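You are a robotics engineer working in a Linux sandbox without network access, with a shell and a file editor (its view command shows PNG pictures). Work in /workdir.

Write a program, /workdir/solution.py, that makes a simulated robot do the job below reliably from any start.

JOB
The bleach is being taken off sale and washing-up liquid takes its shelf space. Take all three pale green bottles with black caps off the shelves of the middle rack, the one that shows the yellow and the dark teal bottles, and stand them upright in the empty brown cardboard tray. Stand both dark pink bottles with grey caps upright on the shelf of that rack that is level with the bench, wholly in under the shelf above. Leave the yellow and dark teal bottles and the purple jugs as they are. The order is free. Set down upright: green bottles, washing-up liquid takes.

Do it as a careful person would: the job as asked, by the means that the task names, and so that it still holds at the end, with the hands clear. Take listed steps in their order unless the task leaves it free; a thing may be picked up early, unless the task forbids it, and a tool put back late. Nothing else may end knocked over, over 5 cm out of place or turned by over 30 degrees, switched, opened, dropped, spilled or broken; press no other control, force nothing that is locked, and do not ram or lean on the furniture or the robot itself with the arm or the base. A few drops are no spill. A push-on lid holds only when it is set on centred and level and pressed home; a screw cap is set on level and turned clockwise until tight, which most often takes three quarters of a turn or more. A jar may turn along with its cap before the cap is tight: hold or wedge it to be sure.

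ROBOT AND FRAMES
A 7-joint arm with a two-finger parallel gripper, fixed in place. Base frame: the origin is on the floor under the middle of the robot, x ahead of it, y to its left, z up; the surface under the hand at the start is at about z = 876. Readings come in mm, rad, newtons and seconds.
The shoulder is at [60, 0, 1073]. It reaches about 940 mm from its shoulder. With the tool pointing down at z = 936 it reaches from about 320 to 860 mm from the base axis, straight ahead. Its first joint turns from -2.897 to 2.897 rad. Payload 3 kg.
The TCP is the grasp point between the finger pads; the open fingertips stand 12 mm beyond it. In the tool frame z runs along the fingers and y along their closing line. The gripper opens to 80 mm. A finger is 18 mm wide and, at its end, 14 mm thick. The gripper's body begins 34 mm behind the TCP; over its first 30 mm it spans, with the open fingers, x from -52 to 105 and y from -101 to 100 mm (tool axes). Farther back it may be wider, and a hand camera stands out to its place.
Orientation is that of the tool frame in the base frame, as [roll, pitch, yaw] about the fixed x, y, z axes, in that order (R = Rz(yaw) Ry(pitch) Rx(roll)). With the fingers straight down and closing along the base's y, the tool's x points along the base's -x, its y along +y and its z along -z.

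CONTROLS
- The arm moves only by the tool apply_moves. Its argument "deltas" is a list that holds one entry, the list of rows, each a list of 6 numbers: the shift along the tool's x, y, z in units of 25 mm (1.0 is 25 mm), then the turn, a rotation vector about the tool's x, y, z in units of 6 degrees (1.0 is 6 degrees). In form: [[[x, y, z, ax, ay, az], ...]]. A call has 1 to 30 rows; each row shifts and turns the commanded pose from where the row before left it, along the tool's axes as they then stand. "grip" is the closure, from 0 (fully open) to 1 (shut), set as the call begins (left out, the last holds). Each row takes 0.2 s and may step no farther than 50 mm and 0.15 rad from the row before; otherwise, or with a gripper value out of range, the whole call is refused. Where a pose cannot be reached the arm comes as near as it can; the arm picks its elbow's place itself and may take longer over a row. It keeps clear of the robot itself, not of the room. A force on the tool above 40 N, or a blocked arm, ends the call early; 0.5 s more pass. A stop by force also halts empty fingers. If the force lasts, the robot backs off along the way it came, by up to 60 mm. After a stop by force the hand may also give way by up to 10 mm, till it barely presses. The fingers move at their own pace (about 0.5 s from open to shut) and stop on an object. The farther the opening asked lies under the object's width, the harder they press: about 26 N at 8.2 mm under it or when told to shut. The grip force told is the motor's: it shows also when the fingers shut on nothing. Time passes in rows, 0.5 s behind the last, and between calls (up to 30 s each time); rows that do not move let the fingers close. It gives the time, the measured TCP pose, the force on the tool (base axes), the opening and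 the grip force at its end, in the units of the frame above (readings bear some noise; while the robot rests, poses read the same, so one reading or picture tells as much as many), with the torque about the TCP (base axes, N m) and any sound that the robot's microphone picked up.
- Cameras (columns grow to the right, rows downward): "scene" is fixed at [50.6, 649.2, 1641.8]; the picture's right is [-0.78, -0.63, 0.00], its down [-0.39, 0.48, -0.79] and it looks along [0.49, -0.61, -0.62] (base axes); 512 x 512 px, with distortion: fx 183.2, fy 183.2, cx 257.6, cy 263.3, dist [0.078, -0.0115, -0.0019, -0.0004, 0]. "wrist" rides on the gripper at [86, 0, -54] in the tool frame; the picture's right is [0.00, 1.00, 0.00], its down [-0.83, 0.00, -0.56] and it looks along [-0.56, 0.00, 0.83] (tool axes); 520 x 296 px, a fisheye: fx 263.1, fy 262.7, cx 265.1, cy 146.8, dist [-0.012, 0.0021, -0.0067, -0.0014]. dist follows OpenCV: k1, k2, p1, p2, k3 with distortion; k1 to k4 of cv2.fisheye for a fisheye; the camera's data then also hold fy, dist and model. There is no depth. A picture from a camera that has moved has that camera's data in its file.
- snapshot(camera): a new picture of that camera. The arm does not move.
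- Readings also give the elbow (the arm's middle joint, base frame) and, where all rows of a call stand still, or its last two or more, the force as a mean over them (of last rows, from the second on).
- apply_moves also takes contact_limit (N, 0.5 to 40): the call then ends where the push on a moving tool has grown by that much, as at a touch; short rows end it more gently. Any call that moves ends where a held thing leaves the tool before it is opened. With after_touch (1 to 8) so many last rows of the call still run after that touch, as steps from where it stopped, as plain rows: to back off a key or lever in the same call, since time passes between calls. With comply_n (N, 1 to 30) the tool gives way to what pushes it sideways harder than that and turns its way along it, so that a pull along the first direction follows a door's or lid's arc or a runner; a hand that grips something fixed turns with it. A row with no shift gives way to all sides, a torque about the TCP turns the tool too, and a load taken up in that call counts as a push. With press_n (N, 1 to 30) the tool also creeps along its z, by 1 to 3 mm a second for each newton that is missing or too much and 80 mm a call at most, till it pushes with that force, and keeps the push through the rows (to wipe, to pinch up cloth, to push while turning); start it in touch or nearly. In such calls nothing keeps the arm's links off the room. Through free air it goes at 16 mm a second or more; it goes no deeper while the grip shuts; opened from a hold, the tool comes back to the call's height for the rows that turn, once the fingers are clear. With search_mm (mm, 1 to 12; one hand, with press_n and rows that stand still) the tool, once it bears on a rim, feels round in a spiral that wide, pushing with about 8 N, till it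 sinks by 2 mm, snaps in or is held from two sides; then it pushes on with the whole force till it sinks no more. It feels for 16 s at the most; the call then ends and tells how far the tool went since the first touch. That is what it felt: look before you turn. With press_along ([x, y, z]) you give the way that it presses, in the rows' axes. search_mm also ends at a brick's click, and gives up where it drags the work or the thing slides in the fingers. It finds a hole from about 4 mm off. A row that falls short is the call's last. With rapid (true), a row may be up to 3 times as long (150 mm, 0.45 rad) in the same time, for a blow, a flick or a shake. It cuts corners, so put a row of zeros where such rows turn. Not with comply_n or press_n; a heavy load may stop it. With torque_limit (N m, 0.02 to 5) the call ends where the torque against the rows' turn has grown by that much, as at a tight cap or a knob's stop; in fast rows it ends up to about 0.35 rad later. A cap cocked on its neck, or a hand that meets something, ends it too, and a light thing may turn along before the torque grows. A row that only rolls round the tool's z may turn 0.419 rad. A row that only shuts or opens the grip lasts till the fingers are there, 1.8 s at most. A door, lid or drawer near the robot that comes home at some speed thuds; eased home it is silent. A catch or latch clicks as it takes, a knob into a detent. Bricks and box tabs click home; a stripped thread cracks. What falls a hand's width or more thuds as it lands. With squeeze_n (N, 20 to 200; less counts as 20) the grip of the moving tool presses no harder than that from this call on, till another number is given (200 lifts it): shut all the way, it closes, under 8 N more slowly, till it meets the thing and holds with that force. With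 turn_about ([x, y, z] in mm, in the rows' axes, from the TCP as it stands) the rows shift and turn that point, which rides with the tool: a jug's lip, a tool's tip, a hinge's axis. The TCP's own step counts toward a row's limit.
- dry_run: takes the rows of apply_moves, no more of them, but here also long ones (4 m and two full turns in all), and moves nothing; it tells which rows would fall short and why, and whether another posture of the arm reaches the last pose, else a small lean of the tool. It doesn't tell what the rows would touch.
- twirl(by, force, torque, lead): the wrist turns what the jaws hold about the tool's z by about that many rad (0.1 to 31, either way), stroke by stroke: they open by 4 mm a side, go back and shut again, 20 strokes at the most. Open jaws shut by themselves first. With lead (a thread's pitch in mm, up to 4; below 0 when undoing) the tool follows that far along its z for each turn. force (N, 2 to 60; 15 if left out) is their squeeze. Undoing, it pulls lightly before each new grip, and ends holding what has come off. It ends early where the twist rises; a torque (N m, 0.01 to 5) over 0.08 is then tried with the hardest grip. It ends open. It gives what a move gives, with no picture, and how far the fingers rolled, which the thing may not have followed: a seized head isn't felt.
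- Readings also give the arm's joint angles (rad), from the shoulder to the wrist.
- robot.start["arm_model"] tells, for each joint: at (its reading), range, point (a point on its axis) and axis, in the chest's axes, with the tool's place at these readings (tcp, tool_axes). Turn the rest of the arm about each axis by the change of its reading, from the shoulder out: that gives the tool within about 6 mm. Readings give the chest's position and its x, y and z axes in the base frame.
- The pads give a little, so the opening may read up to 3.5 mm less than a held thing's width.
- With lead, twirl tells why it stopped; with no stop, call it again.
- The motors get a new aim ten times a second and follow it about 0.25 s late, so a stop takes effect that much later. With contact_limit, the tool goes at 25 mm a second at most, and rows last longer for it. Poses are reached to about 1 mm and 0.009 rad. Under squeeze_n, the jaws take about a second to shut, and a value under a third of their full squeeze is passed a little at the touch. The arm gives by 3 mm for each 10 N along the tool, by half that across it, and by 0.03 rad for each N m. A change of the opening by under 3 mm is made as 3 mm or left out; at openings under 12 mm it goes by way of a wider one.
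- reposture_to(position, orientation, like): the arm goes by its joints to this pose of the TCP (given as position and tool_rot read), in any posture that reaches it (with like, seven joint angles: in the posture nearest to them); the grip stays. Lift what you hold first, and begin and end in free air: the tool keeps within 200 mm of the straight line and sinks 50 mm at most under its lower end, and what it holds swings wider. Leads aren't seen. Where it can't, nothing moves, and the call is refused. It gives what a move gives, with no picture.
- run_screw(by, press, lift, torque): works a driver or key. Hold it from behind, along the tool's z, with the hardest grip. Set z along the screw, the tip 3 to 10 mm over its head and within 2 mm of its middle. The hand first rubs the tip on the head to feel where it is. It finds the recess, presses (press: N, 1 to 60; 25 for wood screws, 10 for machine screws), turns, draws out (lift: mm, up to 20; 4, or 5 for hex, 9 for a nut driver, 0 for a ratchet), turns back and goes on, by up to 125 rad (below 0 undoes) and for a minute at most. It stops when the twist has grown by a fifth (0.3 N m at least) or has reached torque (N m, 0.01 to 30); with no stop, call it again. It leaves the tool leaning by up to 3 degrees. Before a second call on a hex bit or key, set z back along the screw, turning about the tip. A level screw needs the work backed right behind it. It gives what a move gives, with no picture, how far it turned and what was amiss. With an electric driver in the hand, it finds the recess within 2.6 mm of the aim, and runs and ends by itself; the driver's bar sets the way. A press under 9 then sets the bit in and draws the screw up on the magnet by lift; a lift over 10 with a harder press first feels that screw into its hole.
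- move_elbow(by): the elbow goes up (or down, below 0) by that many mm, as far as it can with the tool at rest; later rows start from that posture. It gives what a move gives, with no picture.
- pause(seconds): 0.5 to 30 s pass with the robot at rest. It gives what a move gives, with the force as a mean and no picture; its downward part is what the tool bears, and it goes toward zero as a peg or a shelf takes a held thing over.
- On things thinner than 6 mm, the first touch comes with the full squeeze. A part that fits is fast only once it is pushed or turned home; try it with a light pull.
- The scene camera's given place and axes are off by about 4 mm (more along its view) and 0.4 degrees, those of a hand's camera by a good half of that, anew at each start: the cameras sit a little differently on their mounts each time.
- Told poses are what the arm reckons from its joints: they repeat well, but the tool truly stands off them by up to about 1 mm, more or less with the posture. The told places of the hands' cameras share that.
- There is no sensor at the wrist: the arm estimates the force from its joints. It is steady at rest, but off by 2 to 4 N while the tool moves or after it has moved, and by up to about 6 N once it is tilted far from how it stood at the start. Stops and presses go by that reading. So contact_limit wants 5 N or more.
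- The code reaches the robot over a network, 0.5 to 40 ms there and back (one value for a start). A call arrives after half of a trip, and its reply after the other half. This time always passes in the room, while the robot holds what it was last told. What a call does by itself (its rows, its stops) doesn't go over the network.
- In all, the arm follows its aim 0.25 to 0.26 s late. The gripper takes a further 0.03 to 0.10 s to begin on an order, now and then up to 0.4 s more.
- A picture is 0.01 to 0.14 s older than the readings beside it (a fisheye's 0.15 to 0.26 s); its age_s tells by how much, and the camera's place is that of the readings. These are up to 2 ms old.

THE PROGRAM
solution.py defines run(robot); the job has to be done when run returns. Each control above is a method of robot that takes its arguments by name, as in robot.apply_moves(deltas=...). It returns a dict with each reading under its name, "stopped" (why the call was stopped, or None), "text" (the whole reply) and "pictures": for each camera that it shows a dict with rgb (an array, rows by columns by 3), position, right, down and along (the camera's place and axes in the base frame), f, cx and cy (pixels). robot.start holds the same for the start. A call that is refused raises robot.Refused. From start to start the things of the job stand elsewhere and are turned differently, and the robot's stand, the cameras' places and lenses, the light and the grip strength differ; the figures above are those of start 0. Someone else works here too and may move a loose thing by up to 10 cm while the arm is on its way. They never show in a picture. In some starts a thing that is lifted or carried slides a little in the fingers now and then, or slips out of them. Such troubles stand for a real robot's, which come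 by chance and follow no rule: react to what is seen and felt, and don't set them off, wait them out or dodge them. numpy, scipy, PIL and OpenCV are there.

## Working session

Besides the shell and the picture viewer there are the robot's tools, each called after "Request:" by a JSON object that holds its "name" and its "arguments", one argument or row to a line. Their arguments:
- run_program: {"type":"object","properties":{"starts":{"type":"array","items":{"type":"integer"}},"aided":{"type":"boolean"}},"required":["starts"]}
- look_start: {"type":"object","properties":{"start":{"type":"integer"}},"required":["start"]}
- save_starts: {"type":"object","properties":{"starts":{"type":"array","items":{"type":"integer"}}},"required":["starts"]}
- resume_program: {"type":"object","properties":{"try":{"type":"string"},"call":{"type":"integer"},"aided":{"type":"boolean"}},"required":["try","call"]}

Start 0 reads:
clock: 0.0
position: [271.1, -198.3, 1461.1]
tool_rot: [-3.141, -0.002, -3.142]
wrist_force: [0.0, 0.0, 0.0]
moment: [0.0, 0.0, 0.0]
grip_width: 80.0
grip_force: 0.1
joint angles: [-0.372, -0.508, -0.194, 1.484, -0.112, 2.155, -0.602]
elbow: [-23.1, 14.8, 1389.2]
chest position: [0.1, 0.1, 1073.0]
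chest axes: [[1.0, 0.0, 0.0], [0.0, 1.0, 0.0], [0.0, 0.0, 1.0]]
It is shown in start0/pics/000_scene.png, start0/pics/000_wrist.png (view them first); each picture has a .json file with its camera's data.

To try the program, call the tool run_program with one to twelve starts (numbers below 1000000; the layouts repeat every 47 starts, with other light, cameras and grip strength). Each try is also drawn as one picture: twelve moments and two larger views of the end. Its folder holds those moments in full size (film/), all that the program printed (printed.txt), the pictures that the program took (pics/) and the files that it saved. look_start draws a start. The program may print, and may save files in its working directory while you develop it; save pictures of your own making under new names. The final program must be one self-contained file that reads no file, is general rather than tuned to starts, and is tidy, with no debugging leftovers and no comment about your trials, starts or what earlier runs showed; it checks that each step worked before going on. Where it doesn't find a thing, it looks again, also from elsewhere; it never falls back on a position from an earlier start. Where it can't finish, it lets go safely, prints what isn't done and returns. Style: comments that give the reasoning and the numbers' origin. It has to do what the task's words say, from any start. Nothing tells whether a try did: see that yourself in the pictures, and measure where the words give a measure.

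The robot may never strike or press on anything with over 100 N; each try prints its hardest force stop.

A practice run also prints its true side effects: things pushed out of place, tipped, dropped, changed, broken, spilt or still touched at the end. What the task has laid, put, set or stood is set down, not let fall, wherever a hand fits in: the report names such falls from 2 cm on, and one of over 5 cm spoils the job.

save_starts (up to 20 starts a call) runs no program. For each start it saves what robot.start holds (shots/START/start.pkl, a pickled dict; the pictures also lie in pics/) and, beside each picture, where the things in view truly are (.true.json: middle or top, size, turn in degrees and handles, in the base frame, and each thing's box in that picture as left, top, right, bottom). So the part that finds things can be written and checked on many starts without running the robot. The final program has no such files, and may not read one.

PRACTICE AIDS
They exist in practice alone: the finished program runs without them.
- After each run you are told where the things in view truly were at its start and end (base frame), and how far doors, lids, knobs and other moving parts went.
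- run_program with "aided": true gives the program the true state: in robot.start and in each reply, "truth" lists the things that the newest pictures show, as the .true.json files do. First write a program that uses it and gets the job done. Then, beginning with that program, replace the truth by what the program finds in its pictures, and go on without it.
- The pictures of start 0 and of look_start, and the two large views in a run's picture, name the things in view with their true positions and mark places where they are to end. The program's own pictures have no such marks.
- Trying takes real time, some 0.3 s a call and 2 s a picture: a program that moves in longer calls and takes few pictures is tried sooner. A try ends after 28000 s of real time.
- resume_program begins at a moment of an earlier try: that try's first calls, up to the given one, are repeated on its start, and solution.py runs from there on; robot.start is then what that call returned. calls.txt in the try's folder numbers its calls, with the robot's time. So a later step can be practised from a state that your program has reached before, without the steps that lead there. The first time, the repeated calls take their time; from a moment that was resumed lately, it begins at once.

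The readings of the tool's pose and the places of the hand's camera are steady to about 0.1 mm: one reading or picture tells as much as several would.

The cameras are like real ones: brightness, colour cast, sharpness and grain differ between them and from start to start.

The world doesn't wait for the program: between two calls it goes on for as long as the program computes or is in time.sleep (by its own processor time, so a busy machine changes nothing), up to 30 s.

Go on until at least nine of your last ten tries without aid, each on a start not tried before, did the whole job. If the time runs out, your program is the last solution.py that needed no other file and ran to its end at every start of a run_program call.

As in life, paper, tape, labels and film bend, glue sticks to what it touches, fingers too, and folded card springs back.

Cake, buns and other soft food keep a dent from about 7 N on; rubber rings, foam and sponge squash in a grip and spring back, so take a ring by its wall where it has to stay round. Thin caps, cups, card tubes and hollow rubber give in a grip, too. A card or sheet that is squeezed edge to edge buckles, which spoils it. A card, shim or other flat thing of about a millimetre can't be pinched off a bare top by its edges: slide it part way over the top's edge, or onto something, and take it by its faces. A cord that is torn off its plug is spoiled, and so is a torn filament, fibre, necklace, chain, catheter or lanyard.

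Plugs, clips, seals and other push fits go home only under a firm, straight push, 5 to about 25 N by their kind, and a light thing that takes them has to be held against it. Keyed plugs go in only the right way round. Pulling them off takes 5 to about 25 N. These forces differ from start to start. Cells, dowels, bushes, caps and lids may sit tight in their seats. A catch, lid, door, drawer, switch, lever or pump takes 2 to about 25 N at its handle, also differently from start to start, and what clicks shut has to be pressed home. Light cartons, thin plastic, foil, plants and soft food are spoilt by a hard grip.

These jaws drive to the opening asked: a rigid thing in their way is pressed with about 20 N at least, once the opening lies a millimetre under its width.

```bash
cd /workdir && ls -laR . | head -50 && cat start0/pics/*.json
```

```text
.:
total 16
drwxr-xr-x  4 agent agent 4096 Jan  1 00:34 .
drwxr-xr-x 22 root  root  4096 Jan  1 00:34 ..
drwxr-xr-x  2 agent agent 4096 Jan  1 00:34 pics
drwxr-xr-x  3 agent agent 4096 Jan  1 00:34 start0

./pics:
total 8
drwxr-xr-x 2 agent agent 4096 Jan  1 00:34 .
drwxr-xr-x 4 agent agent 4096 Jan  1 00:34 ..

./start0:
total 12
drwxr-xr-x 3 agent agent 4096 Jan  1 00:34 .
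drwxr-xr-x 4 agent agent 4096 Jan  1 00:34 ..
drwxr-xr-x 2 agent agent 4096 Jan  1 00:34 pics

./start0/pics:
total 612
drwxr-xr-x 2 agent agent   4096 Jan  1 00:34 .
drwxr-xr-x 3 agent agent   4096 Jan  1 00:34 ..
-rw-r--r-- 1 agent agent    275 Jan  1  1970 000_scene.json
-rw-r--r-- 1 agent agent 392964 Jan  1  1970 000_scene.png
-rw-r--r-- 1 agent agent    272 Jan  1  1970 000_wrist.json
-rw-r--r-- 1 agent agent 213935 Jan  1  1970 000_wrist.png
{"position": [50.6, 649.2, 1641.8], "right": [-0.7792, -0.6268, 0.0], "down": [-0.3872, 0.4813, -0.7864], "along": [0.4929, -0.6128, -0.6177], "f": 183.2, "cx": 257.6, "cy": 263.3, "fy": 183.2, "dist": [0.078, -0.0115, -0.0019, -0.0004, 0], "model": "radial", "age_s": 0.093}{"position": [185.9, -198.9, 1515.8], "right": [0.002, 1.0, -0.0006], "down": [0.8274, -0.0013, 0.5617], "along": [0.5617, -0.0016, -0.8274], "f": 263.1, "cx": 265.1, "cy": 146.8, "fy": 262.7, "dist": [-0.012, 0.0021, -0.0067, -0.0014], "model": "fisheye", "age_s": 0.167}
```

View /workdir/start0/pics/000_scene.png

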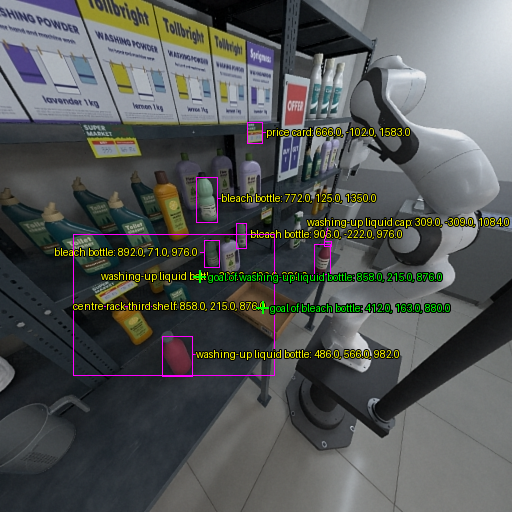

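View /workdir/start0/pics/000_wrist.png

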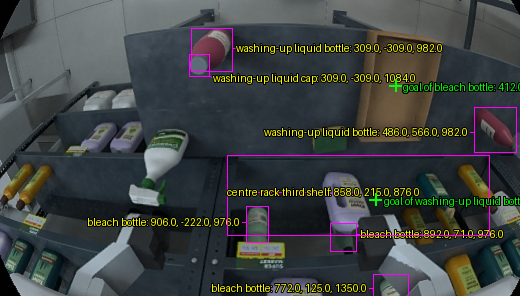

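Request:
{"name": "save_starts", "arguments": {
  "starts": [0,1,2,3,4,5,6,7,8,9,10,11,12,13,14,15,16,17,18,19]
}}

```text
shots/0: start.pkl, pics/000_scene.true.json, pics/000_wrist.true.json
shots/1: start.pkl, pics/000_scene.true.json, pics/000_wrist.true.json
shots/2: start.pkl, pics/000_scene.true.json, pics/000_wrist.true.json
shots/3: start.pkl, pics/000_scene.true.json, pics/000_wrist.true.json
shots/4: start.pkl, pics/000_scene.true.json, pics/000_wrist.true.json
shots/5: start.pkl, pics/000_scene.true.json, pics/000_wrist.true.json
shots/6: start.pkl, pics/000_scene.true.json, pics/000_wrist.true.json
shots/7: start.pkl, pics/000_scene.true.json, pics/000_wrist.true.json
shots/8: start.pkl, pics/000_scene.true.json, pics/000_wrist.true.json
shots/9: start.pkl, pics/000_scene.true.json, pics/000_wrist.true.json
shots/10: start.pkl, pics/000_scene.true.json, pics/000_wrist.true.json
shots/11: start.pkl, pics/000_scene.true.json, pics/000_wrist.true.json
shots/12: start.pkl, pics/000_scene.true.json, pics/000_wrist.true.json
shots/13: start.pkl, pics/000_scene.true.json, pics/000_wrist.true.json
shots/14: start.pkl, pics/000_scene.true.json, pics/000_wrist.true.json
shots/15: start.pkl, pics/000_scene.true.json, pics/000_wrist.true.json
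shots/16: start.pkl, pics/000_scene.true.json, pics/000_wrist.true.json
shots/17: start.pkl, pics/000_scene.true.json, pics/000_wrist.true.json
shots/18: start.pkl, pics/000_scene.true.json, pics/000_wrist.true.json
shots/19: start.pkl, pics/000_scene.true.json, pics/000_wrist.true.json
```

```bash
cd /workdir && nproc && free -g && python3 -V && python3 -c "import cv2,scipy,numpy;print(cv2.__version__,scipy.__version__,numpy.__version__)"; pip list 2>/dev/null | head -50
```

```text
2
               total        used        free      shared  buff/cache   available
Mem:               3           0           3           0           0           3
Swap:              0           0           0
Python 3.13.15
4.12.0 1.16.1 2.3.5
```

```bash
cd /workdir && ls -R shots/0 && cat shots/0/pics/000_scene.true.json && echo && cat shots/0/pics/000_wrist.true.json && python3 -c "
import pickle
d=pickle.load(open('shots/0/start.pkl','rb'))
for k,v in d.items():
    if k=='pictures':
        for c,p in v.items(): print(c,{a:(b if a!='rgb' else b.shape) for a,b in p.items()})
    else: print(k,':',v)
"
```

```text
shots/0:
pics
start.pkl

shots/0/pics:
000_scene.json
000_scene.png
000_scene.true.json
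000_wrist.json
000_wrist.png
000_wrist.true.json
{"time_s": 0.0, "things": [{"name": "bleach bottle", "centre": [906.0, -222.0, 976.0], "size": [70.0, 70.0, 201.0], "yaw": 15.0, "tilt": 0, "foot_top_z": [876.0, 1077.0], "box": [236, 223, 246, 248]}, {"name": "tray", "top": [412.0, 163.0, 880.0], "size": [292.0, 192.0], "yaw": -178.0}, {"name": "bleach bottle", "centre": [892.0, 71.0, 976.0], "size": [70.0, 70.0, 201.0], "yaw": -87.0, "tilt": 0, "foot_top_z": [876.0, 1077.0], "box": [204, 240, 219, 267]}, {"name": "bleach bottle", "centre": [772.0, 125.0, 1350.0], "size": [70.0, 70.0, 201.0], "yaw": -55.0, "tilt": 0, "foot_top_z": [1250.0, 1451.0], "box": [196, 177, 217, 222]}, {"name": "washing-up liquid bottle", "centre": [309.0, -309.0, 982.0], "size": [66.0, 66.0, 213.0], "yaw": -170.0, "tilt": 0, "foot_top_z": [876.0, 1089.0], "box": [314, 244, 330, 274]}, {"name": "centre rack third shelf", "top": [858.0, 215.0, 876.0], "size": [973.0, 367.0], "yaw": -90.0, "box": [73, 234, 274, 375]}, {"name": "washing-up liquid bottle", "centre": [486.0, 566.0, 982.0], "size": [66.0, 66.0, 213.0], "yaw": 71.0, "tilt": 0, "foot_top_z": [876.0, 1089.0], "box": [162, 336, 192, 376]}, {"name": "washing-up liquid cap", "centre": [309.0, -309.0, 1084.0], "size": [32.0, 32.0, 16.0], "yaw": -170.0, "tilt": 0, "foot_top_z": [1076.0, 1092.0], "box": [324, 241, 331, 246]}, {"name": "price card", "centre": [666.0, -102.0, 1583.0], "size": [100.0, 63.0, 1.0], "yaw": -90.0, "tilt": 90, "foot_top_z": [1552.0, 1615.0], "box": [247, 122, 262, 143]}]}
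{"time_s": 0.0, "things": [{"name": "bleach bottle", "centre": [906.0, -222.0, 976.0], "size": [70.0, 70.0, 201.0], "yaw": 15.0, "tilt": 0, "foot_top_z": [876.0, 1077.0], "box": [246, 206, 268, 242]}, {"name": "tray", "top": [412.0, 163.0, 880.0], "size": [292.0, 192.0], "yaw": -178.0}, {"name": "bleach bottle", "centre": [892.0, 71.0, 976.0], "size": [70.0, 70.0, 201.0], "yaw": -87.0, "tilt": 0, "foot_top_z": [876.0, 1077.0], "box": [330, 223, 356, 251]}, {"name": "bleach bottle", "centre": [772.0, 125.0, 1350.0], "size": [70.0, 70.0, 201.0], "yaw": -55.0, "tilt": 0, "foot_top_z": [1250.0, 1451.0], "box": [373, 274, 408, 321]}, {"name": "washing-up liquid bottle", "centre": [309.0, -309.0, 982.0], "size": [66.0, 66.0, 213.0], "yaw": -170.0, "tilt": 0, "foot_top_z": [876.0, 1089.0], "box": [191, 28, 232, 71]}, {"name": "centre rack third shelf", "top": [858.0, 215.0, 876.0], "size": [973.0, 367.0], "yaw": -90.0, "box": [227, 155, 489, 235]}, {"name": "washing-up liquid bottle", "centre": [486.0, 566.0, 982.0], "size": [66.0, 66.0, 213.0], "yaw": 71.0, "tilt": 0, "foot_top_z": [876.0, 1089.0], "box": [474, 107, 516, 152]}, {"name": "washing-up liquid cap", "centre": [309.0, -309.0, 1084.0], "size": [32.0, 32.0, 16.0], "yaw": -170.0, "tilt": 0, "foot_top_z": [1076.0, 1092.0], "box": [189, 54, 209, 76]}, {"name": "price card", "centre": [666.0, -102.0, 1583.0], "size": [100.0, 63.0, 1.0], "yaw": -90.0, "tilt": 90, "foot_top_z": [1552.0, 1615.0]}]}stopped : None
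text : clock: 0.0
position: [271.1, -198.3, 1461.1]
tool_rot: [-3.141, -0.002, -3.142]
wrist_force: [0.0, 0.0, 0.0]
moment: [0.0, 0.0, 0.0]
grip_width: 80.0
grip_force: 0.1
joint angles: [-0.372, -0.508, -0.194, 1.484, -0.112, 2.155, -0.602]
elbow: [-23.1, 14.8, 1389.2]
chest position: [0.1, 0.1, 1073.0]
chest axes: [[1.0, 0.0, 0.0], [0.0, 1.0, 0.0], [0.0, 0.0, 1.0]]
clock : 0.0
position : [271.1, -198.3, 1461.1]
tool_rot : [-3.141, -0.002, -3.142]
wrist_force : [0.0, 0.0, 0.0]
moment : [0.0, 0.0, 0.0]
grip_width : 80.0
grip_force : 0.1
joint angles : [-0.372, -0.508, -0.194, 1.484, -0.112, 2.155, -0.602]
elbow : [-23.1, 14.8, 1389.2]
chest position : [0.1, 0.1, 1073.0]
chest axes : [[1.0, 0.0, 0.0], [0.0, 1.0, 0.0], [0.0, 0.0, 1.0]]
scene {'position': array([  50.6,  649.2, 1641.8]), 'right': array([-0.7792, -0.6268,  0.    ]), 'down': array([-0.3872,  0.4813, -0.7864]), 'along': array([ 0.4929, -0.6128, -0.6177]), 'f': 183.2, 'cx': 257.6, 'cy': 263.3, 'fy': 183.2, 'dist': array([ 0.078 , -0.0115, -0.0019, -0.0004,  0.    ]), 'model': 'radial', 'age_s': 0.093, 'rgb': (512, 512, 3)}
wrist {'position': array([ 185.9, -198.9, 1515.8]), 'right': array([ 2.e-03,  1.e+00, -6.e-04]), 'down': array([ 0.8274, -0.0013,  0.5617]), 'along': array([ 0.5617, -0.0016, -0.8274]), 'f': 263.1, 'cx': 265.1, 'cy': 146.8, 'fy': 262.7, 'dist': array([-0.012 ,  0.0021, -0.0067, -0.0014]), 'model': 'fisheye', 'age_s': 0.167, 'rgb': (296, 520, 3)}
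arm_model : {'at': [-0.37176, -0.50719, -0.19303, 1.4844, -0.11257, 2.15478, -0.60266], 'range': [[-2.86234, 2.86234], [-1.72788, 1.72788], [-2.86234, 2.86234], [0.10472, 3.03687], [-2.86234, 2.86234], [-0.57596, 3.12414], [-3.64774, 2.07694]], 'point': [[60.0, 0.0, 0.0], [60.0, 0.0, 0.0], [-83.0, 55.8, 276.2], [-22.8, 15.3, 315.5], [198.9, -148.4, 595.4], [198.9, -148.4, 595.4], [271.2, -198.3, 488.3]], 'axis': [[0.0, 0.0, 1.0], [0.3633, 0.9317, 0.0], [-0.4526, 0.1765, 0.8741], [0.5128, 0.8535, 0.0932], [0.6878, -0.4733, 0.5504], [0.5672, 0.8236, -0.0006], [-0.0013, 0.0002, -1.0]], 'slides': [False, False, False, False, False, False, False], 'tcp': [271.1, -198.3, 388.3], 'tool_axes': [[-1.0, 0.0004, 0.0013], [0.0004, 1.0, 0.0002], [-0.0013, 0.0002, -1.0]]}
```

Request:
{"name": "save_starts", "arguments": {
  "starts": [20,21,22,23,24,25,26,27,28,29,30,31,32,33,34,35,36]
}}

```text
shots/20: start.pkl, pics/000_scene.true.json, pics/000_wrist.true.json
shots/21: start.pkl, pics/000_scene.true.json, pics/000_wrist.true.json
start 22: the simulator could not run this start; take another
shots/23: start.pkl, pics/000_scene.true.json, pics/000_wrist.true.json
shots/24: start.pkl, pics/000_scene.true.json, pics/000_wrist.true.json
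shots/25: start.pkl, pics/000_scene.true.json, pics/000_wrist.true.json
shots/26: start.pkl, pics/000_scene.true.json, pics/000_wrist.true.json
shots/27: start.pkl, pics/000_scene.true.json, pics/000_wrist.true.json
shots/28: start.pkl, pics/000_scene.true.json, pics/000_wrist.true.json
shots/29: start.pkl, pics/000_scene.true.json, pics/000_wrist.true.json
shots/30: start.pkl, pics/000_scene.true.json, pics/000_wrist.true.json
shots/31: start.pkl, pics/000_scene.true.json, pics/000_wrist.true.json
shots/32: start.pkl, pics/000_scene.true.json, pics/000_wrist.true.json
shots/33: start.pkl, pics/000_scene.true.json, pics/000_wrist.true.json
shots/34: start.pkl, pics/000_scene.true.json, pics/000_wrist.true.json
shots/35: start.pkl, pics/000_scene.true.json, pics/000_wrist.true.json
shots/36: start.pkl, pics/000_scene.true.json, pics/000_wrist.true.json
```

```bash
cd /workdir && cat > tab.py <<'E'
import json,pickle,os,glob
import numpy as np
for s in sorted(int(x) for x in os.listdir('shots')):
    if not os.path.exists(f'shots/{s}/start.pkl'): continue
    d=pickle.load(open(f'shots/{s}/start.pkl','rb'))
    T={}
    for c in('scene','wrist'):
        for t in json.load(open(f'shots/{s}/pics/000_{c}.true.json'))['things']:
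            k=(t['name'],tuple(t.get('centre',t.get('top'))))
            T.setdefault(k,[t,''])[1]+=c[0]
    print('==',s,'pos',d['position'],d['tool_rot'],'chest',d['chest position'],'sh',d['arm_model']['point'][0],'cam',d['pictures']['scene']['position'],d['pictures']['scene']['f'])
    for k in sorted(T):
        t,c=T[k]
        if 'cap' in k[0]: continue
        print('   ',k[0][:24].ljust(24),k[1],t['size'],t['yaw'],c)
E
python3 tab.py | head -220
```

```text
== 0 pos [271.1, -198.3, 1461.1] [-3.141, -0.002, -3.142] chest [0.1, 0.1, 1073.0] sh [60.0, 0.0, 0.0] cam [  50.6  649.2 1641.8] 183.2
    bleach bottle            (772.0, 125.0, 1350.0) [70.0, 70.0, 201.0] -55.0 sw
    bleach bottle            (892.0, 71.0, 976.0) [70.0, 70.0, 201.0] -87.0 sw
    bleach bottle            (906.0, -222.0, 976.0) [70.0, 70.0, 201.0] 15.0 sw
    centre rack third shelf  (858.0, 215.0, 876.0) [973.0, 367.0] -90.0 sw
    price card               (666.0, -102.0, 1583.0) [100.0, 63.0, 1.0] -90.0 sw
    tray                     (412.0, 163.0, 880.0) [292.0, 192.0] -178.0 sw
    washing-up liquid bottle (309.0, -309.0, 982.0) [66.0, 66.0, 213.0] -170.0 sw
    washing-up liquid bottle (486.0, 566.0, 982.0) [66.0, 66.0, 213.0] 71.0 sw
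== 1 pos [205.2, 265.4, 1485.3] [3.142, 0.0, -3.14] chest [-0.0, -0.0, 1072.9] sh [60.0, 0.0, 0.0] cam [ 400.3 -499.  1641.8] 182.3
    bathroom cleaner bottle  (505.0, 458.0, 1363.0) [75.0, 46.0, 226.0] -43.0 sw
    bleach bottle            (595.0, 371.0, 1350.0) [70.0, 70.0, 201.0] 64.0 sw
    bleach bottle            (710.0, 538.0, 976.0) [70.0, 70.0, 201.0] 66.0 sw
    bleach bottle            (986.0, 129.0, 976.0) [70.0, 70.0, 201.0] -111.0 sw
    centre rack third shelf  (667.0, 476.0, 876.0) [973.0, 367.0] -45.0 sw
    lavender washing powder  (376.0, 547.0, 1713.0) [150.0, 55.0, 200.0] -44.0 sw
    lemon washing powder box (483.0, 438.0, 1713.0) [150.0, 55.0, 200.0] -45.0 sw
    price card               (378.0, 493.0, 1583.0) [100.0, 62.0, 1.0] -45.0 sw
    toilet cleaner bottle    (401.0, 548.0, 1343.0) [94.0, 49.0, 187.0] -48.0 sw
    tray                     (383.0, 215.0, 880.0) [292.0, 192.0] -44.0 sw
    washing-up liquid bottle (71.0, 329.0, 982.0) [66.0, 66.0, 213.0] -132.0 sw
    washing-up liquid bottle (685.0, -70.0, 982.0) [66.0, 66.0, 213.0] 11.0 sw
== 2 pos [344.7, 183.1, 1461.4] [-3.142, 0.0, -3.14] chest [0.1, -0.0, 1073.1] sh [60.0, 0.0, 0.0] cam [ 400.  -498.8 1482.3] 210.0
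    bleach bottle            (407.0, 658.0, 1350.0) [70.0, 70.0, 201.0] -110.0 sw
    bleach bottle            (472.0, 815.0, 976.0) [70.0, 70.0, 201.0] 138.0 sw
    bleach bottle            (754.0, 530.0, 976.0) [70.0, 70.0, 201.0] -83.0 sw
    centre rack third shelf  (385.0, 829.0, 876.0) [973.0, 367.0] -45.0 sw
    floor cleaner jug        (538.0, 491.0, 1371.0) [117.0, 58.0, 243.0] -53.0 sw
    lavender washing powder  (532.0, 462.0, 1713.0) [150.0, 55.0, 200.0] -45.0 sw
    price card               (473.0, 470.0, 1583.0) [100.0, 63.0, 1.0] -45.0 sw
    price card               (545.0, 397.0, 1215.0) [100.0, 68.0, 1.0] -45.0 sw
    tray                     (95.0, 544.0, 880.0) [292.0, 192.0] -147.0 sw
    washing-up liquid bottle (17.0, 830.0, 982.0) [66.0, 66.0, 213.0] -146.0 sw
    washing-up liquid bottle (437.0, 331.0, 982.0) [66.0, 66.0, 213.0] -85.0 sw
== 3 pos [123.6, 312.1, 1484.7] [3.142, 0.001, -3.142] chest [0.1, -0.0, 1073.0] sh [60.0, 0.0, 0.0] cam [ 400.1 -499.  1641.8] 202.1
    bathroom cleaner bottle  (434.0, 599.0, 1363.0) [75.0, 46.0, 226.0] -43.0 sw
    bleach bottle            (591.0, 514.0, 1350.0) [70.0, 70.0, 201.0] -26.0 sw
    bleach bottle            (599.0, 568.0, 976.0) [70.0, 70.0, 201.0] -103.0 sw
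    bleach bottle            (754.0, 301.0, 976.0) [70.0, 70.0, 201.0] 97.0 sw
    centre rack third shelf  (597.0, 618.0, 876.0) [973.0, 367.0] -45.0 sw
    price card               (308.0, 635.0, 1583.0) [100.0, 62.0, 1.0] -45.0 sw
    tray                     (322.0, 402.0, 880.0) [292.0, 192.0] 169.0 sw
    washing-up liquid bottle (54.0, 484.0, 982.0) [66.0, 66.0, 213.0] -122.0 sw
    washing-up liquid bottle (601.0, -157.0, 982.0) [66.0, 66.0, 213.0] 71.0 sw
== 4 pos [199.5, -337.1, 1461.5] [3.142, 0.0, 3.141] chest [-0.1, -0.1, 1073.1] sh [60.0, 0.0, 0.0] cam [ 400.3  648.9 1482. ] 227.4
    bleach bottle            (581.0, -600.0, 976.0) [70.0, 70.0, 201.0] 84.0 sw
    bleach bottle            (694.0, -343.0, 1350.0) [70.0, 70.0, 201.0] -134.0 sw
    bleach bottle            (769.0, -486.0, 976.0) [70.0, 70.0, 201.0] -144.0 sw
    centre rack third shelf  (688.0, -385.0, 876.0) [973.0, 367.0] -135.0 sw
    floor cleaner jug        (349.0, -538.0, 1371.0) [117.0, 58.0, 243.0] -143.0 sw
    lavender washing powder  (320.0, -532.0, 1713.0) [150.0, 55.0, 200.0] -135.0 sw
    lemon washing powder box (432.0, -418.0, 1713.0) [150.0, 55.0, 200.0] -134.0 sw
    lemon washing powder box (542.0, -310.0, 1713.0) [150.0, 55.0, 200.0] -135.0 sw
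    price card               (256.0, -545.0, 1215.0) [100.0, 68.0, 1.0] -135.0 sw
    price card               (328.0, -473.0, 1583.0) [100.0, 63.0, 1.0] -135.0 sw
    tray                     (399.0, -139.0, 880.0) [292.0, 192.0] -49.0 sw
    washing-up liquid bottle (178.0, -465.0, 982.0) [66.0, 66.0, 213.0] -145.0 sw
    washing-up liquid bottle (562.0, 185.0, 982.0) [66.0, 66.0, 213.0] -57.0 sw
== 5 pos [301.7, 226.4, 1461.8] [3.14, 0.0, 3.14] chest [0.2, 0.1, 1073.2] sh [60.0, 0.0, 0.0] cam [ 220.3 -498.4 1641.2] 183.2
    bleach bottle            (497.0, 759.0, 976.0) [70.0, 70.0, 201.0] 72.0 sw
    bleach bottle            (522.0, 597.0, 1350.0) [70.0, 70.0, 201.0] 34.0 sw
    bleach bottle            (807.0, 342.0, 976.0) [70.0, 70.0, 201.0] -106.0 sw
    centre rack third shelf  (526.0, 688.0, 876.0) [973.0, 367.0] -45.0 sw
    floor cleaner jug        (679.0, 349.0, 1371.0) [117.0, 58.0, 243.0] -53.0 sw
    lemon washing powder box (452.0, 543.0, 1713.0) [150.0, 55.0, 200.0] -45.0 sw
    lemon washing powder box (559.0, 432.0, 1713.0) [150.0, 55.0, 200.0] -44.0 sw
    price card               (614.0, 329.0, 1583.0) [100.0, 63.0, 1.0] -45.0 sw
    tray                     (206.0, 413.0, 880.0) [292.0, 192.0] 132.0 sw
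    washing-up liquid bottle (143.0, 711.0, 982.0) [66.0, 66.0, 213.0] -39.0 sw
    washing-up liquid bottle (347.0, 134.0, 982.0) [66.0, 66.0, 213.0] 11.0 sw
== 6 pos [301.0, 148.4, 1461.5] [3.14, 0.0, -3.141] chest [0.1, 0.0, 1073.0] sh [60.0, 0.0, 0.0] cam [ 220.6  649.1 1481.8] 157.1
    bathroom cleaner bottle  (731.0, 116.0, 1363.0) [75.0, 46.0, 226.0] -88.0 sw
    bleach bottle            (835.0, -188.0, 1350.0) [70.0, 70.0, 201.0] -86.0 sw
    bleach bottle            (868.0, -205.0, 976.0) [70.0, 70.0, 201.0] -70.0 sw
    bleach bottle            (889.0, 3.0, 976.0) [70.0, 70.0, 201.0] -65.0 sw
    centre rack third shelf  (858.0, 15.0, 876.0) [973.0, 367.0] -90.0 sw
    price card               (666.0, 231.0, 1583.0) [100.0, 62.0, 1.0] -90.0 sw
    tray                     (487.0, 55.0, 880.0) [292.0, 192.0] -68.0 sw
    washing-up liquid bottle (350.0, -437.0, 982.0) [66.0, 66.0, 213.0] -140.0 sw
    washing-up liquid bottle (503.0, 427.0, 982.0) [66.0, 66.0, 213.0] 83.0 sw
== 7 pos [332.4, -51.3, 1461.4] [3.141, 0.0, 3.14] chest [-0.0, -0.1, 1073.0] sh [60.0, 0.0, 0.0] cam [  50.5  649.  1641.8] 244.8
    bleach bottle            (760.0, -98.0, 1350.0) [70.0, 70.0, 201.0] -28.0 sw
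    bleach bottle            (800.0, 24.0, 976.0) [70.0, 70.0, 201.0] -172.0 sw
    bleach bottle            (897.0, -286.0, 976.0) [70.0, 70.0, 201.0] -91.0 sw
    centre rack third shelf  (909.0, 64.0, 876.0) [973.0, 367.0] -90.0 sw
    tray                     (553.0, 17.0, 880.0) [292.0, 192.0] 2.0 sw
    washing-up liquid bottle (379.0, -296.0, 982.0) [66.0, 66.0, 213.0] -88.0 sw
    washing-up liquid bottle (507.0, 192.0, 982.0) [66.0, 66.0, 213.0] -13.0 sw
== 8 pos [400.4, -78.3, 1461.2] [-3.141, -0.002, 3.141] chest [0.1, -0.1, 1073.0] sh [60.0, 0.0, 0.0] cam [  50.5  649.3 1641.6] 157.1
    bleach bottle            (678.0, 122.0, 1350.0) [70.0, 70.0, 201.0] 65.0 sw
    bleach bottle            (826.0, -322.0, 976.0) [70.0, 70.0, 201.0] 173.0 sw
    bleach bottle            (870.0, 59.0, 976.0) [70.0, 70.0, 201.0] 5.0 sw
    centre rack third shelf  (808.0, 165.0, 876.0) [973.0, 367.0] -90.0 sw
    floor cleaner jug        (677.0, -183.0, 1371.0) [117.0, 58.0, 243.0] -98.0 sw
    lavender washing powder  (653.0, -200.0, 1713.0) [150.0, 55.0, 200.0] -90.0 sw
    lemon washing powder box (651.0, -40.0, 1713.0) [150.0, 55.0, 200.0] -89.0 sw
    lemon washing powder box (653.0, 114.0, 1713.0) [150.0, 55.0, 200.0] -90.0 sw
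    price card               (616.0, -255.0, 1215.0) [100.0, 68.0, 1.0] -90.0 sw
    price card               (616.0, -152.0, 1583.0) [100.0, 63.0, 1.0] -90.0 sw
    tray                     (441.0, 222.0, 880.0) [292.0, 192.0] 61.0 sw
    washing-up liquid bottle (285.0, -417.0, 982.0) [66.0, 66.0, 213.0] -166.0 sw
    washing-up liquid bottle (312.0, 618.0, 982.0) [66.0, 66.0, 213.0] 143.0 sw
== 9 pos [350.0, 212.9, 1461.7] [3.141, 0.0, -3.141] chest [0.1, -0.1, 1072.9] sh [60.0, 0.0, 0.0] cam [  50.7 -649.3 1641.7] 168.1
    bathroom cleaner bottle  (731.0, 116.0, 1363.0) [75.0, 46.0, 226.0] -88.0 sw
    bleach bottle            (752.0, 91.0, 976.0) [70.0, 70.0, 201.0] 100.0 sw
    bleach bottle            (797.0, -305.0, 976.0) [70.0, 70.0, 201.0] -31.0 sw
    bleach bottle            (825.0, 26.0, 1350.0) [70.0, 70.0, 201.0] -68.0 sw
    centre rack third shelf  (858.0, 15.0, 876.0) [973.0, 367.0] -90.0 sw
    lavender washing powder  (703.0, 271.0, 1713.0) [150.0, 55.0, 200.0] -89.0 sw
    price card               (666.0, 231.0, 1583.0) [100.0, 62.0, 1.0] -90.0 sw
    price card               (666.0, 389.0, 1214.0) [100.0, 70.0, 1.0] -90.0 sw
    toilet cleaner bottle    (721.0, 254.0, 1343.0) [94.0, 49.0, 187.0] -93.0 sw
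    toilet cleaner bottle    (730.0, 384.0, 1343.0) [94.0, 49.0, 187.0] -94.0 sw
    tray                     (526.0, -13.0, 880.0) [292.0, 192.0] 170.0 sw
    washing-up liquid bottle (415.0, -622.0, 982.0) [66.0, 66.0, 213.0] 50.0 sw
    washing-up liquid bottle (581.0, 453.0, 982.0) [66.0, 66.0, 213.0] 145.0 sw
== 10 pos [396.2, 91.0, 1461.6] [3.141, 0.0, 3.142] chest [0.1, -0.1, 1073.0] sh [60.0, 0.0, 0.0] cam [  50.9  649.4 1481.9] 157.5
    bathroom cleaner bottle  (681.0, 366.0, 1363.0) [75.0, 46.0, 226.0] -88.0 sw
    bleach bottle            (728.0, 275.0, 976.0) [70.0, 70.0, 201.0] -88.0 sw
    bleach bottle            (795.0, 45.0, 1350.0) [70.0, 70.0, 201.0] 21.0 sw
    bleach bottle            (872.0, 55.0, 976.0) [70.0, 70.0, 201.0] -75.0 sw
    centre rack third shelf  (808.0, 265.0, 876.0) [973.0, 367.0] -90.0 sw
    floor cleaner jug        (677.0, -83.0, 1371.0) [117.0, 58.0, 243.0] -98.0 sw
    lavender washing powder  (653.0, -100.0, 1713.0) [150.0, 55.0, 200.0] -90.0 sw
    lemon washing powder box (651.0, 60.0, 1713.0) [150.0, 55.0, 200.0] -89.0 sw
    lemon washing powder box (653.0, 214.0, 1713.0) [150.0, 55.0, 200.0] -90.0 sw
    price card               (616.0, -52.0, 1583.0) [100.0, 63.0, 1.0] -90.0 sw
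    tray                     (430.0, 376.0, 880.0) [292.0, 192.0] 169.0 sw
    washing-up liquid bottle (453.0, -165.0, 982.0) [66.0, 66.0, 213.0] -149.0 sw
    washing-up liquid bottle (503.0, 618.0, 982.0) [66.0, 66.0, 213.0] 81.0 sw
== 11 pos [271.2, 198.0, 1461.5] [3.142, 0.0, 3.14] chest [0.1, 0.1, 1073.1] sh [60.0, 0.0, 0.0] cam [  50.6  649.3 1641.6] 161.2
    bleach bottle            (656.0, 175.0, 1350.0) [70.0, 70.0, 201.0] -3.0 sw
    bleach bottle            (823.0, 221.0, 976.0) [70.0, 70.0, 201.0] 147.0 sw
    bleach bottle            (835.0, -86.0, 976.0) [70.0, 70.0, 201.0] 26.0 sw
    centre rack third shelf  (809.0, 264.0, 876.0) [973.0, 367.0] -90.0 sw
    price card               (616.0, -52.0, 1583.0) [100.0, 63.0, 1.0] -90.0 sw
    tray                     (479.0, 325.0, 880.0) [292.0, 192.0] 58.0 sw
    washing-up liquid bottle (254.0, 607.0, 982.0) [66.0, 66.0, 213.0] -28.0 sw
    washing-up liquid bottle (431.0, 62.0, 982.0) [66.0, 66.0, 213.0] 171.0 sw
== 12 pos [381.3, -30.5, 1462.4] [-3.142, 0.002, -3.142] chest [-0.1, -0.0, 1072.9] sh [60.0, 0.0, 0.0] cam [  50.6  649.3 1481.7] 157.1
    bathroom cleaner bottle  (631.0, 316.0, 1363.0) [75.0, 46.0, 226.0] -88.0 sw
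    bleach bottle            (720.0, 285.0, 1350.0) [70.0, 70.0, 201.0] 121.0 sw
    bleach bottle            (793.0, -39.0, 976.0) [70.0, 70.0, 201.0] 116.0 sw
    bleach bottle            (846.0, 155.0, 976.0) [70.0, 70.0, 201.0] -12.0 sw
    centre rack third shelf  (759.0, 215.0, 876.0) [973.0, 367.0] -90.0 sw
    floor cleaner jug        (627.0, -133.0, 1371.0) [117.0, 58.0, 243.0] -98.0 sw
    lavender washing powder  (603.0, -150.0, 1713.0) [150.0, 55.0, 200.0] -90.0 sw
    lemon washing powder box (601.0, 10.0, 1713.0) [150.0, 55.0, 200.0] -89.0 sw
    lemon washing powder box (603.0, 164.0, 1713.0) [150.0, 55.0, 200.0] -90.0 sw
    price card               (566.0, -205.0, 1215.0) [100.0, 68.0, 1.0] -90.0 sw
    price card               (566.0, -102.0, 1583.0) [100.0, 63.0, 1.0] -90.0 sw
    tray                     (389.0, 222.0, 880.0) [292.0, 192.0] 34.0 sw
    washing-up liquid bottle (260.0, 543.0, 982.0) [66.0, 66.0, 213.0] -22.0 sw
    washing-up liquid bottle (280.0, -241.0, 982.0) [66.0, 66.0, 213.0] 141.0 sw
== 13 pos [217.2, 256.2, 1461.0] [-3.142, 0.0, 3.142] chest [-0.1, -0.0, 1073.0] sh [60.0, 0.0, 0.0] cam [ 400.3 -499.1 1641.7] 184.7
    bathroom cleaner bottle  (505.0, 458.0, 1363.0) [75.0, 46.0, 226.0] -43.0 sw
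    bleach bottle            (701.0, 604.0, 976.0) [70.0, 70.0, 201.0] -44.0 sw
    bleach bottle            (760.0, 299.0, 1350.0) [70.0, 70.0, 201.0] 37.0 sw
    bleach bottle            (940.0, 122.0, 976.0) [70.0, 70.0, 201.0] 82.0 sw
    centre rack third shelf  (668.0, 476.0, 876.0) [973.0, 367.0] -45.0 sw
    lavender washing powder  (376.0, 547.0, 1713.0) [150.0, 55.0, 200.0] -44.0 sw
    lemon washing powder box (483.0, 438.0, 1713.0) [150.0, 55.0, 200.0] -45.0 sw
    price card               (379.0, 493.0, 1583.0) [100.0, 62.0, 1.0] -45.0 sw
    toilet cleaner bottle    (401.0, 548.0, 1343.0) [94.0, 49.0, 187.0] -48.0 sw
    tray                     (368.0, 184.0, 880.0) [292.0, 192.0] 138.0 sw
    washing-up liquid bottle (124.0, 251.0, 982.0) [66.0, 66.0, 213.0] 167.0 sw
    washing-up liquid bottle (758.0, -304.0, 982.0) [66.0, 66.0, 213.0] -145.0 sw
== 14 pos [320.5, 194.3, 1461.6] [3.141, 0.002, 3.141] chest [0.0, -0.0, 1073.0] sh [60.0, 0.0, 0.0] cam [ 400.1 -498.9 1482.1] 196.8
    bathroom cleaner bottle  (435.0, 599.0, 1363.0) [75.0, 46.0, 226.0] -43.0 sw
    bleach bottle            (507.0, 521.0, 1350.0) [70.0, 70.0, 201.0] -22.0 sw
    bleach bottle            (583.0, 540.0, 976.0) [70.0, 70.0, 201.0] 47.0 sw
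    bleach bottle            (754.0, 303.0, 976.0) [70.0, 70.0, 201.0] 28.0 sw
    centre rack third shelf  (597.0, 617.0, 876.0) [973.0, 367.0] -45.0 sw
    floor cleaner jug        (750.0, 278.0, 1371.0) [117.0, 58.0, 243.0] -53.0 sw
    lemon washing powder box (523.0, 472.0, 1713.0) [150.0, 55.0, 200.0] -45.0 sw
    lemon washing powder box (630.0, 361.0, 1713.0) [150.0, 55.0, 200.0] -44.0 sw
    price card               (685.0, 258.0, 1583.0) [100.0, 63.0, 1.0] -45.0 sw
    tray                     (246.0, 441.0, 880.0) [292.0, 192.0] -170.0 sw
    washing-up liquid bottle (15.0, 569.0, 982.0) [66.0, 66.0, 213.0] 30.0 sw
    washing-up liquid bottle (711.0, 74.0, 982.0) [66.0, 66.0, 213.0] -2.0 sw
== 15 pos [75.4, 327.0, 1461.9] [3.14, 0.0, -3.14] chest [-0.1, -0.0, 1073.1] sh [60.0, 0.0, 0.0] cam [ 220.4 -498.9 1482. ] 250.5
    bleach bottle            (600.0, 632.0, 976.0) [70.0, 70.0, 201.0] 72.0 sw
    bleach bottle            (621.0, 402.0, 1350.0) [70.0, 70.0, 201.0] 54.0 sw
    bleach bottle            (742.0, 531.0, 976.0) [70.0, 70.0, 201.0] 161.0 sw
    centre rack third shelf  (597.0, 618.0, 876.0) [973.0, 367.0] -45.0 sw
    price card               (308.0, 635.0, 1583.0) [100.0, 62.0, 1.0] -45.0 sw
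    tray                     (432.0, 135.0, 880.0) [292.0, 192.0] 130.0 sw
    washing-up liquid bottle (47.0, 525.0, 982.0) [66.0, 66.0, 213.0] 137.0 sw
    washing-up liquid bottle (759.0, 50.0, 982.0) [66.0, 66.0, 213.0] -33.0 sw
== 16 pos [334.3, 33.2, 1461.5] [-3.141, 0.0, -3.141] chest [-0.1, -0.1, 1072.9] sh [60.0, 0.0, 0.0] cam [  50.8  499.2 1481.5] 193.7
    bleach bottle            (526.0, -726.0, 976.0) [70.0, 70.0, 201.0] 25.0 sw
    bleach bottle            (639.0, -344.0, 1350.0) [70.0, 70.0, 201.0] 177.0 sw
    bleach bottle            (784.0, -301.0, 976.0) [70.0, 70.0, 201.0] 68.0 sw
    centre rack third shelf  (759.0, -314.0, 876.0) [973.0, 367.0] -135.0 sw
    tray                     (573.0, 30.0, 880.0) [292.0, 192.0] 58.0 sw
    washing-up liquid bottle (287.0, -363.0, 982.0) [66.0, 66.0, 213.0] -172.0 sw
    washing-up liquid bottle (786.0, 394.0, 982.0) [66.0, 66.0, 213.0] -152.0 sw
== 17 pos [387.5, -131.1, 1461.6] [3.14, -0.002, 3.14] chest [-0.1, -0.1, 1072.9] sh [60.0, 0.0, 0.0] cam [ 220.3  649.1 1641.8] 196.5
    bleach bottle            (829.0, -206.0, 1350.0) [70.0, 70.0, 201.0] 135.0 sw
    bleach bottle            (898.0, -164.0, 976.0) [70.0, 70.0, 201.0] 67.0 sw
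    bleach bottle            (900.0, 198.0, 976.0) [70.0, 70.0, 201.0] 172.0 sw
    centre rack third shelf  (909.0, 15.0, 876.0) [973.0, 367.0] -90.0 sw
    floor cleaner jug        (777.0, -333.0, 1371.0) [117.0, 58.0, 243.0] -98.0 sw
    lemon washing powder box (751.0, -190.0, 1713.0) [150.0, 55.0, 200.0] -89.0 sw
    price card               (716.0, -302.0, 1583.0) [100.0, 63.0, 1.0] -90.0 sw
    tray                     (505.0, 73.0, 880.0) [292.0, 192.0] 141.0 sw
    washing-up liquid bottle (418.0, -477.0, 982.0) [66.0, 66.0, 213.0] 157.0 sw
    washing-up liquid bottle (622.0, 337.0, 982.0) [66.0, 66.0, 213.0] 152.0 sw
== 18 pos [88.2, 324.3, 1461.2] [3.142, 0.0, -3.142] chest [-0.1, 0.0, 1073.0] sh [60.0, 0.0, 0.0] cam [ 400.1 -648.8 1642.1] 242.1
    bleach bottle            (589.0, 630.0, 976.0) [70.0, 70.0, 201.0] -56.0 sw
    bleach bottle            (612.0, 515.0, 1350.0) [70.0, 70.0, 201.0] -95.0 sw
    bleach bottle            (805.0, 221.0, 976.0) [70.0, 70.0, 201.0] -34.0 sw
    centre rack third shelf  (597.0, 617.0, 876.0) [973.0, 367.0] -45.0 sw
    price card               (308.0, 635.0, 1583.0) [100.0, 62.0, 1.0] -45.0 sw
    tray                     (317.0, 358.0, 880.0) [292.0, 192.0] 143.0 sw
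    washing-up liquid bottle (144.0, 511.0, 982.0) [66.0, 66.0, 213.0] -3.0 sw
    washing-up liquid bottle (735.0, 105.0, 982.0) [66.0, 66.0, 213.0] 149.0 sw
== 19 pos [27.6, 334.9, 1461.3] [-3.142, 0.0, 3.141] chest [0.0, -0.1, 1072.9] sh [60.0, 0.0, 0.0] cam [ 400.  -648.8 1642.1] 197.8
    bleach bottle            (566.0, 629.0, 976.0) [70.0, 70.0, 201.0] -129.0 sw
    bleach bottle            (667.0, 441.0, 1350.0) [70.0, 70.0, 201.0] 114.0 swTraceback (most recent call last):
  File "/workdir/tab.py", line 15, in <module>
    print('   ',k[0][:24].ljust(24),k[1],t['size'],t['yaw'],c)
                                         ~^^^^^^^^
KeyError: 'size'
Exception ignored on flushing sys.stdout:
BrokenPipeError: [Errno 32] Broken pipe
```

```bash
cd /workdir && cat > tab.py <<'E'
import json,pickle,os,glob
import numpy as np
def load(s):
    d=pickle.load(open(f'shots/{s}/start.pkl','rb'))
    T={}
    for c in('scene','wrist'):
        for t in json.load(open(f'shots/{s}/pics/000_{c}.true.json'))['things']:
            k=(t['name'],tuple(t.get('centre',t.get('top',[0,0,0]))))
            T.setdefault(k,t)
    return d,list(T.values())
def starts():
    return [s for s in sorted(int(x) for x in os.listdir('shots')) if os.path.exists(f'shots/{s}/start.pkl')]
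def rack(T):
    sh=[t for t in T if t['name']=='centre rack third shelf'][0]
    a=np.radians(sh['yaw']+90); u=np.array([np.cos(a),np.sin(a)]); v=np.array([-u[1],u[0]])
    o=np.array(sh['top'][:2])-u*367/2
    return a,o,u,v
if __name__=='__main__':
  for s in starts():
    d,T=load(s)
    a,o,u,v=rack(T)
    f=lambda p:'(%4d,%4d)'%((np.array(p[:2])-o)@u,(np.array(p[:2])-o)@v)
    g=sorted([t for t in T if t['name']=='bleach bottle'],key=lambda t:(t['centre'][2],(np.array(t['centre'][:2])-o)@v))
    p=[t for t in T if t['name']=='washing-up liquid bottle']
    tr=[t for t in T if t['name']=='tray'][0]
    print('%2d a%3d rob'%(s,np.degrees(a)),f([0,0]),'cam',f(d['pictures']['scene']['position']),'G',' '.join(f(t['centre']) for t in g),'P',' '.join(f(t['centre']) for t in p),'T',f(tr['top']),'%4d'%((tr['yaw']-np.degrees(a))%180),[t['centre'][2] for t in g]==[976,976,1350],tr['size']==[292,192])
    for t in T:
        if 'size' not in t: print(t)
E
python3 tab.py; python3 - <<'E'
import sys; sys.path.insert(0,'/workdir')
import os; os.chdir('/workdir')
from tab import *
S=set()
for s in starts():
    d,T=load(s); a,o,u,v=rack(T)
    for t in T:
        if t['name'] in('bleach bottle','washing-up liquid bottle','tray','washing-up liquid cap','centre rack third shelf') or 'size' not in t: continue
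        p=np.array(t.get('centre',t.get('top')))
        S.add((t['name'],int(round((p[:2]-o)@u/4)*4),int(round((p[:2]-o)@v/4)*4),p[2],tuple(t['size'])))
for x in sorted(S): print(x)
E
```

```text
 0 a  0 rob (-674,-215) cam (-623, 434) G ( 231,-437) ( 217,-144) (  97, -90) P (-365,-524) (-188, 351) T (-262, -52)    2 True True
 1 a 45 rob (-624, 135) cam (-694,-500) G ( 163,-470) ( 257,  13) (  58, -23) P (-189,-398) (-341, 317) T (-201,  16)   91 True True
 2 a 45 rob (-674,-313) cam (-744,-949) G ( 232,-472) ( 235, -71) (  78,-136) P (-131,-388) ( -76, 260) T (-223,   3)  168 True True
 3 a 45 rob (-675, -14) cam (-745,-650) G (  70,-335) ( 149, -36) ( 105, -69) P (-361,-550) (-295, 289) T (-163,  41)  124 True True
 4 a-45 rob (-575,-214) cam (-751, 527) G ( 259,-227) ( 312, -14) ( 158,  33) P (-120,-417) (-308, 313) T (-194, -30)  176 True True
 5 a 45 rob (-674,-114) cam (-871,-622) G ( 137,-443) ( 213,  70) ( 116, -61) P (-334,-265) ( -71, 287) T (-237,  31)   87 True True
 6 a  0 rob (-674, -15) cam (-453, 634) G ( 193,-220) ( 214, -12) ( 160,-203) P (-324,-452) (-171, 412) T (-187,  40)  112 True True
 7 a  0 rob (-725, -64) cam (-675, 585) G ( 171,-350) (  74, -40) (  34,-162) P (-346,-360) (-218, 128) T (-172, -47)    2 True True
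 8 a  0 rob (-624,-165) cam (-574, 484) G ( 201,-487) ( 245,-106) (  53, -43) P (-339,-582) (-312, 453) T (-183,  57)   61 True True
 9 a  0 rob (-674, -15) cam (-623,-664) G ( 122,-320) (  77,  76) ( 150,  11) P (-259,-637) ( -93, 438) T (-148, -28)  170 True True
10 a  0 rob (-624,-265) cam (-573, 384) G ( 247,-210) ( 103,  10) ( 170,-220) P (-171,-430) (-121, 353) T (-194, 111)  169 True True
11 a  0 rob (-625,-264) cam (-574, 385) G ( 209,-350) ( 197, -43) (  30, -89) P (-194,-202) (-371, 343) T (-146,  61)   58 True True
12 a  0 rob (-575,-215) cam (-524, 434) G ( 217,-254) ( 270, -60) ( 144,  70) P (-295,-456) (-315, 328) T (-186,   7)   34 True True
13 a 45 rob (-625, 135) cam (-695,-500) G ( 125,-442) ( 297,  67) ( 123,-190) P (-304,-615) (-360, 225) T (-235,   5)   93 True True
14 a 45 rob (-674, -14) cam (-744,-649) G (  72,-333) ( 119, -44) (  51,  -4) P (-119,-464) (-261, 377) T (-189, 123)  145 True True
15 a 45 rob (-675, -14) cam (-872,-523) G ( 224,-164) ( 195,   7) (  47,-169) P (-103,-516) (-271, 323) T (-274,-224)   85 True True
16 a-45 rob (-575,-314) cam (-892,  74) G ( 310,-456) ( 191,  26) ( 119,-106) P (-115,-368) (-298, 519) T (-191, 111)  103 True True
17 a  0 rob (-725, -15) cam (-505, 634) G ( 172,-179) ( 174, 183) ( 103,-221) P (-307,-492) (-103, 322) T (-220,  58)  141 True True
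18 a 45 rob (-674, -14) cam (-850,-755) G (  50,-427) ( 187,  14) ( 121, -82) P ( -80,-459) (-211, 245) T (-197,  14)   98 True True
19 a 45 rob (-674, -65) cam (-850,-806) G ( 181,-180) ( 170, -20) ( 108,-224) P (-179,-367) (-146, 290) T (-214,  92)   14 True True
20 a 45 rob (-624,-164) cam (-694,-800) G ( 120,-430) ( 269,-132) (  62, -30) P (-311,-584) (-148, 259) T (-258,  19)   95 True True
21 a  0 rob (-575,-415) cam (-524, 235) G ( 190,-341) ( 205,  66) ( 244, -22) P (-112,-357) (-287, 453) T (-250,  20)   61 True True
23 a  0 rob (-575,-215) cam (-524, 434) G ( 311,-310) ( 182, 138) ( 104, -56) P (-204,-414) (-232, 417) T (-181,  -3)   94 True True
24 a-45 rob (-575,-314) cam (-878, 300) G ( 138,-384) ( 298, -50) ( 123, -20) P (-169,-480) (-290, 414) T (-196,  82)    1 True TrueTraceback (most recent call last):
  File "/workdir/tab.py", line 21, in <module>
    a,o,u,v=rack(T)
            ~~~~^^^
  File "/workdir/tab.py", line 14, in rack
    sh=[t for t in T if t['name']=='centre rack third shelf'][0]
       ~~~~~~~~~~~~~~~~~~~~~~~~~~~~~~~~~~~~~~~~~~~~~~~~~~~~~~^^^
IndexError: list index out of range
Traceback (most recent call last):
  File "<stdin>", line 6, in <module>
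  File "/workdir/tab.py", line 14, in rack
    sh=[t for t in T if t['name']=='centre rack third shelf'][0]
       ~~~~~~~~~~~~~~~~~~~~~~~~~~~~~~~~~~~~~~~~~~~~~~~~~~~~~~^^^
IndexError: list index out of range
```

```bash
cd /workdir && cat > mont.py <<'E'
import sys,cv2,numpy as np
def mont(files,out,cols=3,scale=1.0,gamma=0.75,labels=None):
    ims=[cv2.imread(f) if isinstance(f,str) else f for f in files]
    h=max(i.shape[0] for i in ims); w=max(i.shape[1] for i in ims)
    rows=(len(ims)+cols-1)//cols
    M=np.zeros((rows*h,cols*w,3),np.uint8)
    for k,i in enumerate(ims):
        i=(255*(i/255.)**gamma).astype(np.uint8)
        if labels: cv2.putText(i,str(labels[k]),(4,14),0,0.45,(0,255,255),1)
        M[k//cols*h:k//cols*h+i.shape[0],k%cols*w:k%cols*w+i.shape[1]]=i
    if scale!=1: M=cv2.resize(M,None,fx=scale,fy=scale,interpolation=cv2.INTER_CUBIC)
    cv2.imwrite(out,M)
if __name__=='__main__':
    mont(sys.argv[4:],sys.argv[1],int(sys.argv[2]),float(sys.argv[3]),labels=[f.split('/')[-1] for f in sys.argv[4:]])
E
python3 mont.py /tmp/a.png 3 1 shots/{1,2,4,6,7,9}/pics/000_scene.png; python3 mont.py /tmp/b.png 3 1 shots/{1,2,4,6,7,9,10,11,12}/pics/000_wrist.png;  python3 mont.py /tmp/c.png 1 2.5 shots/0/pics/000_scene.png
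```

```text
(no output)
```

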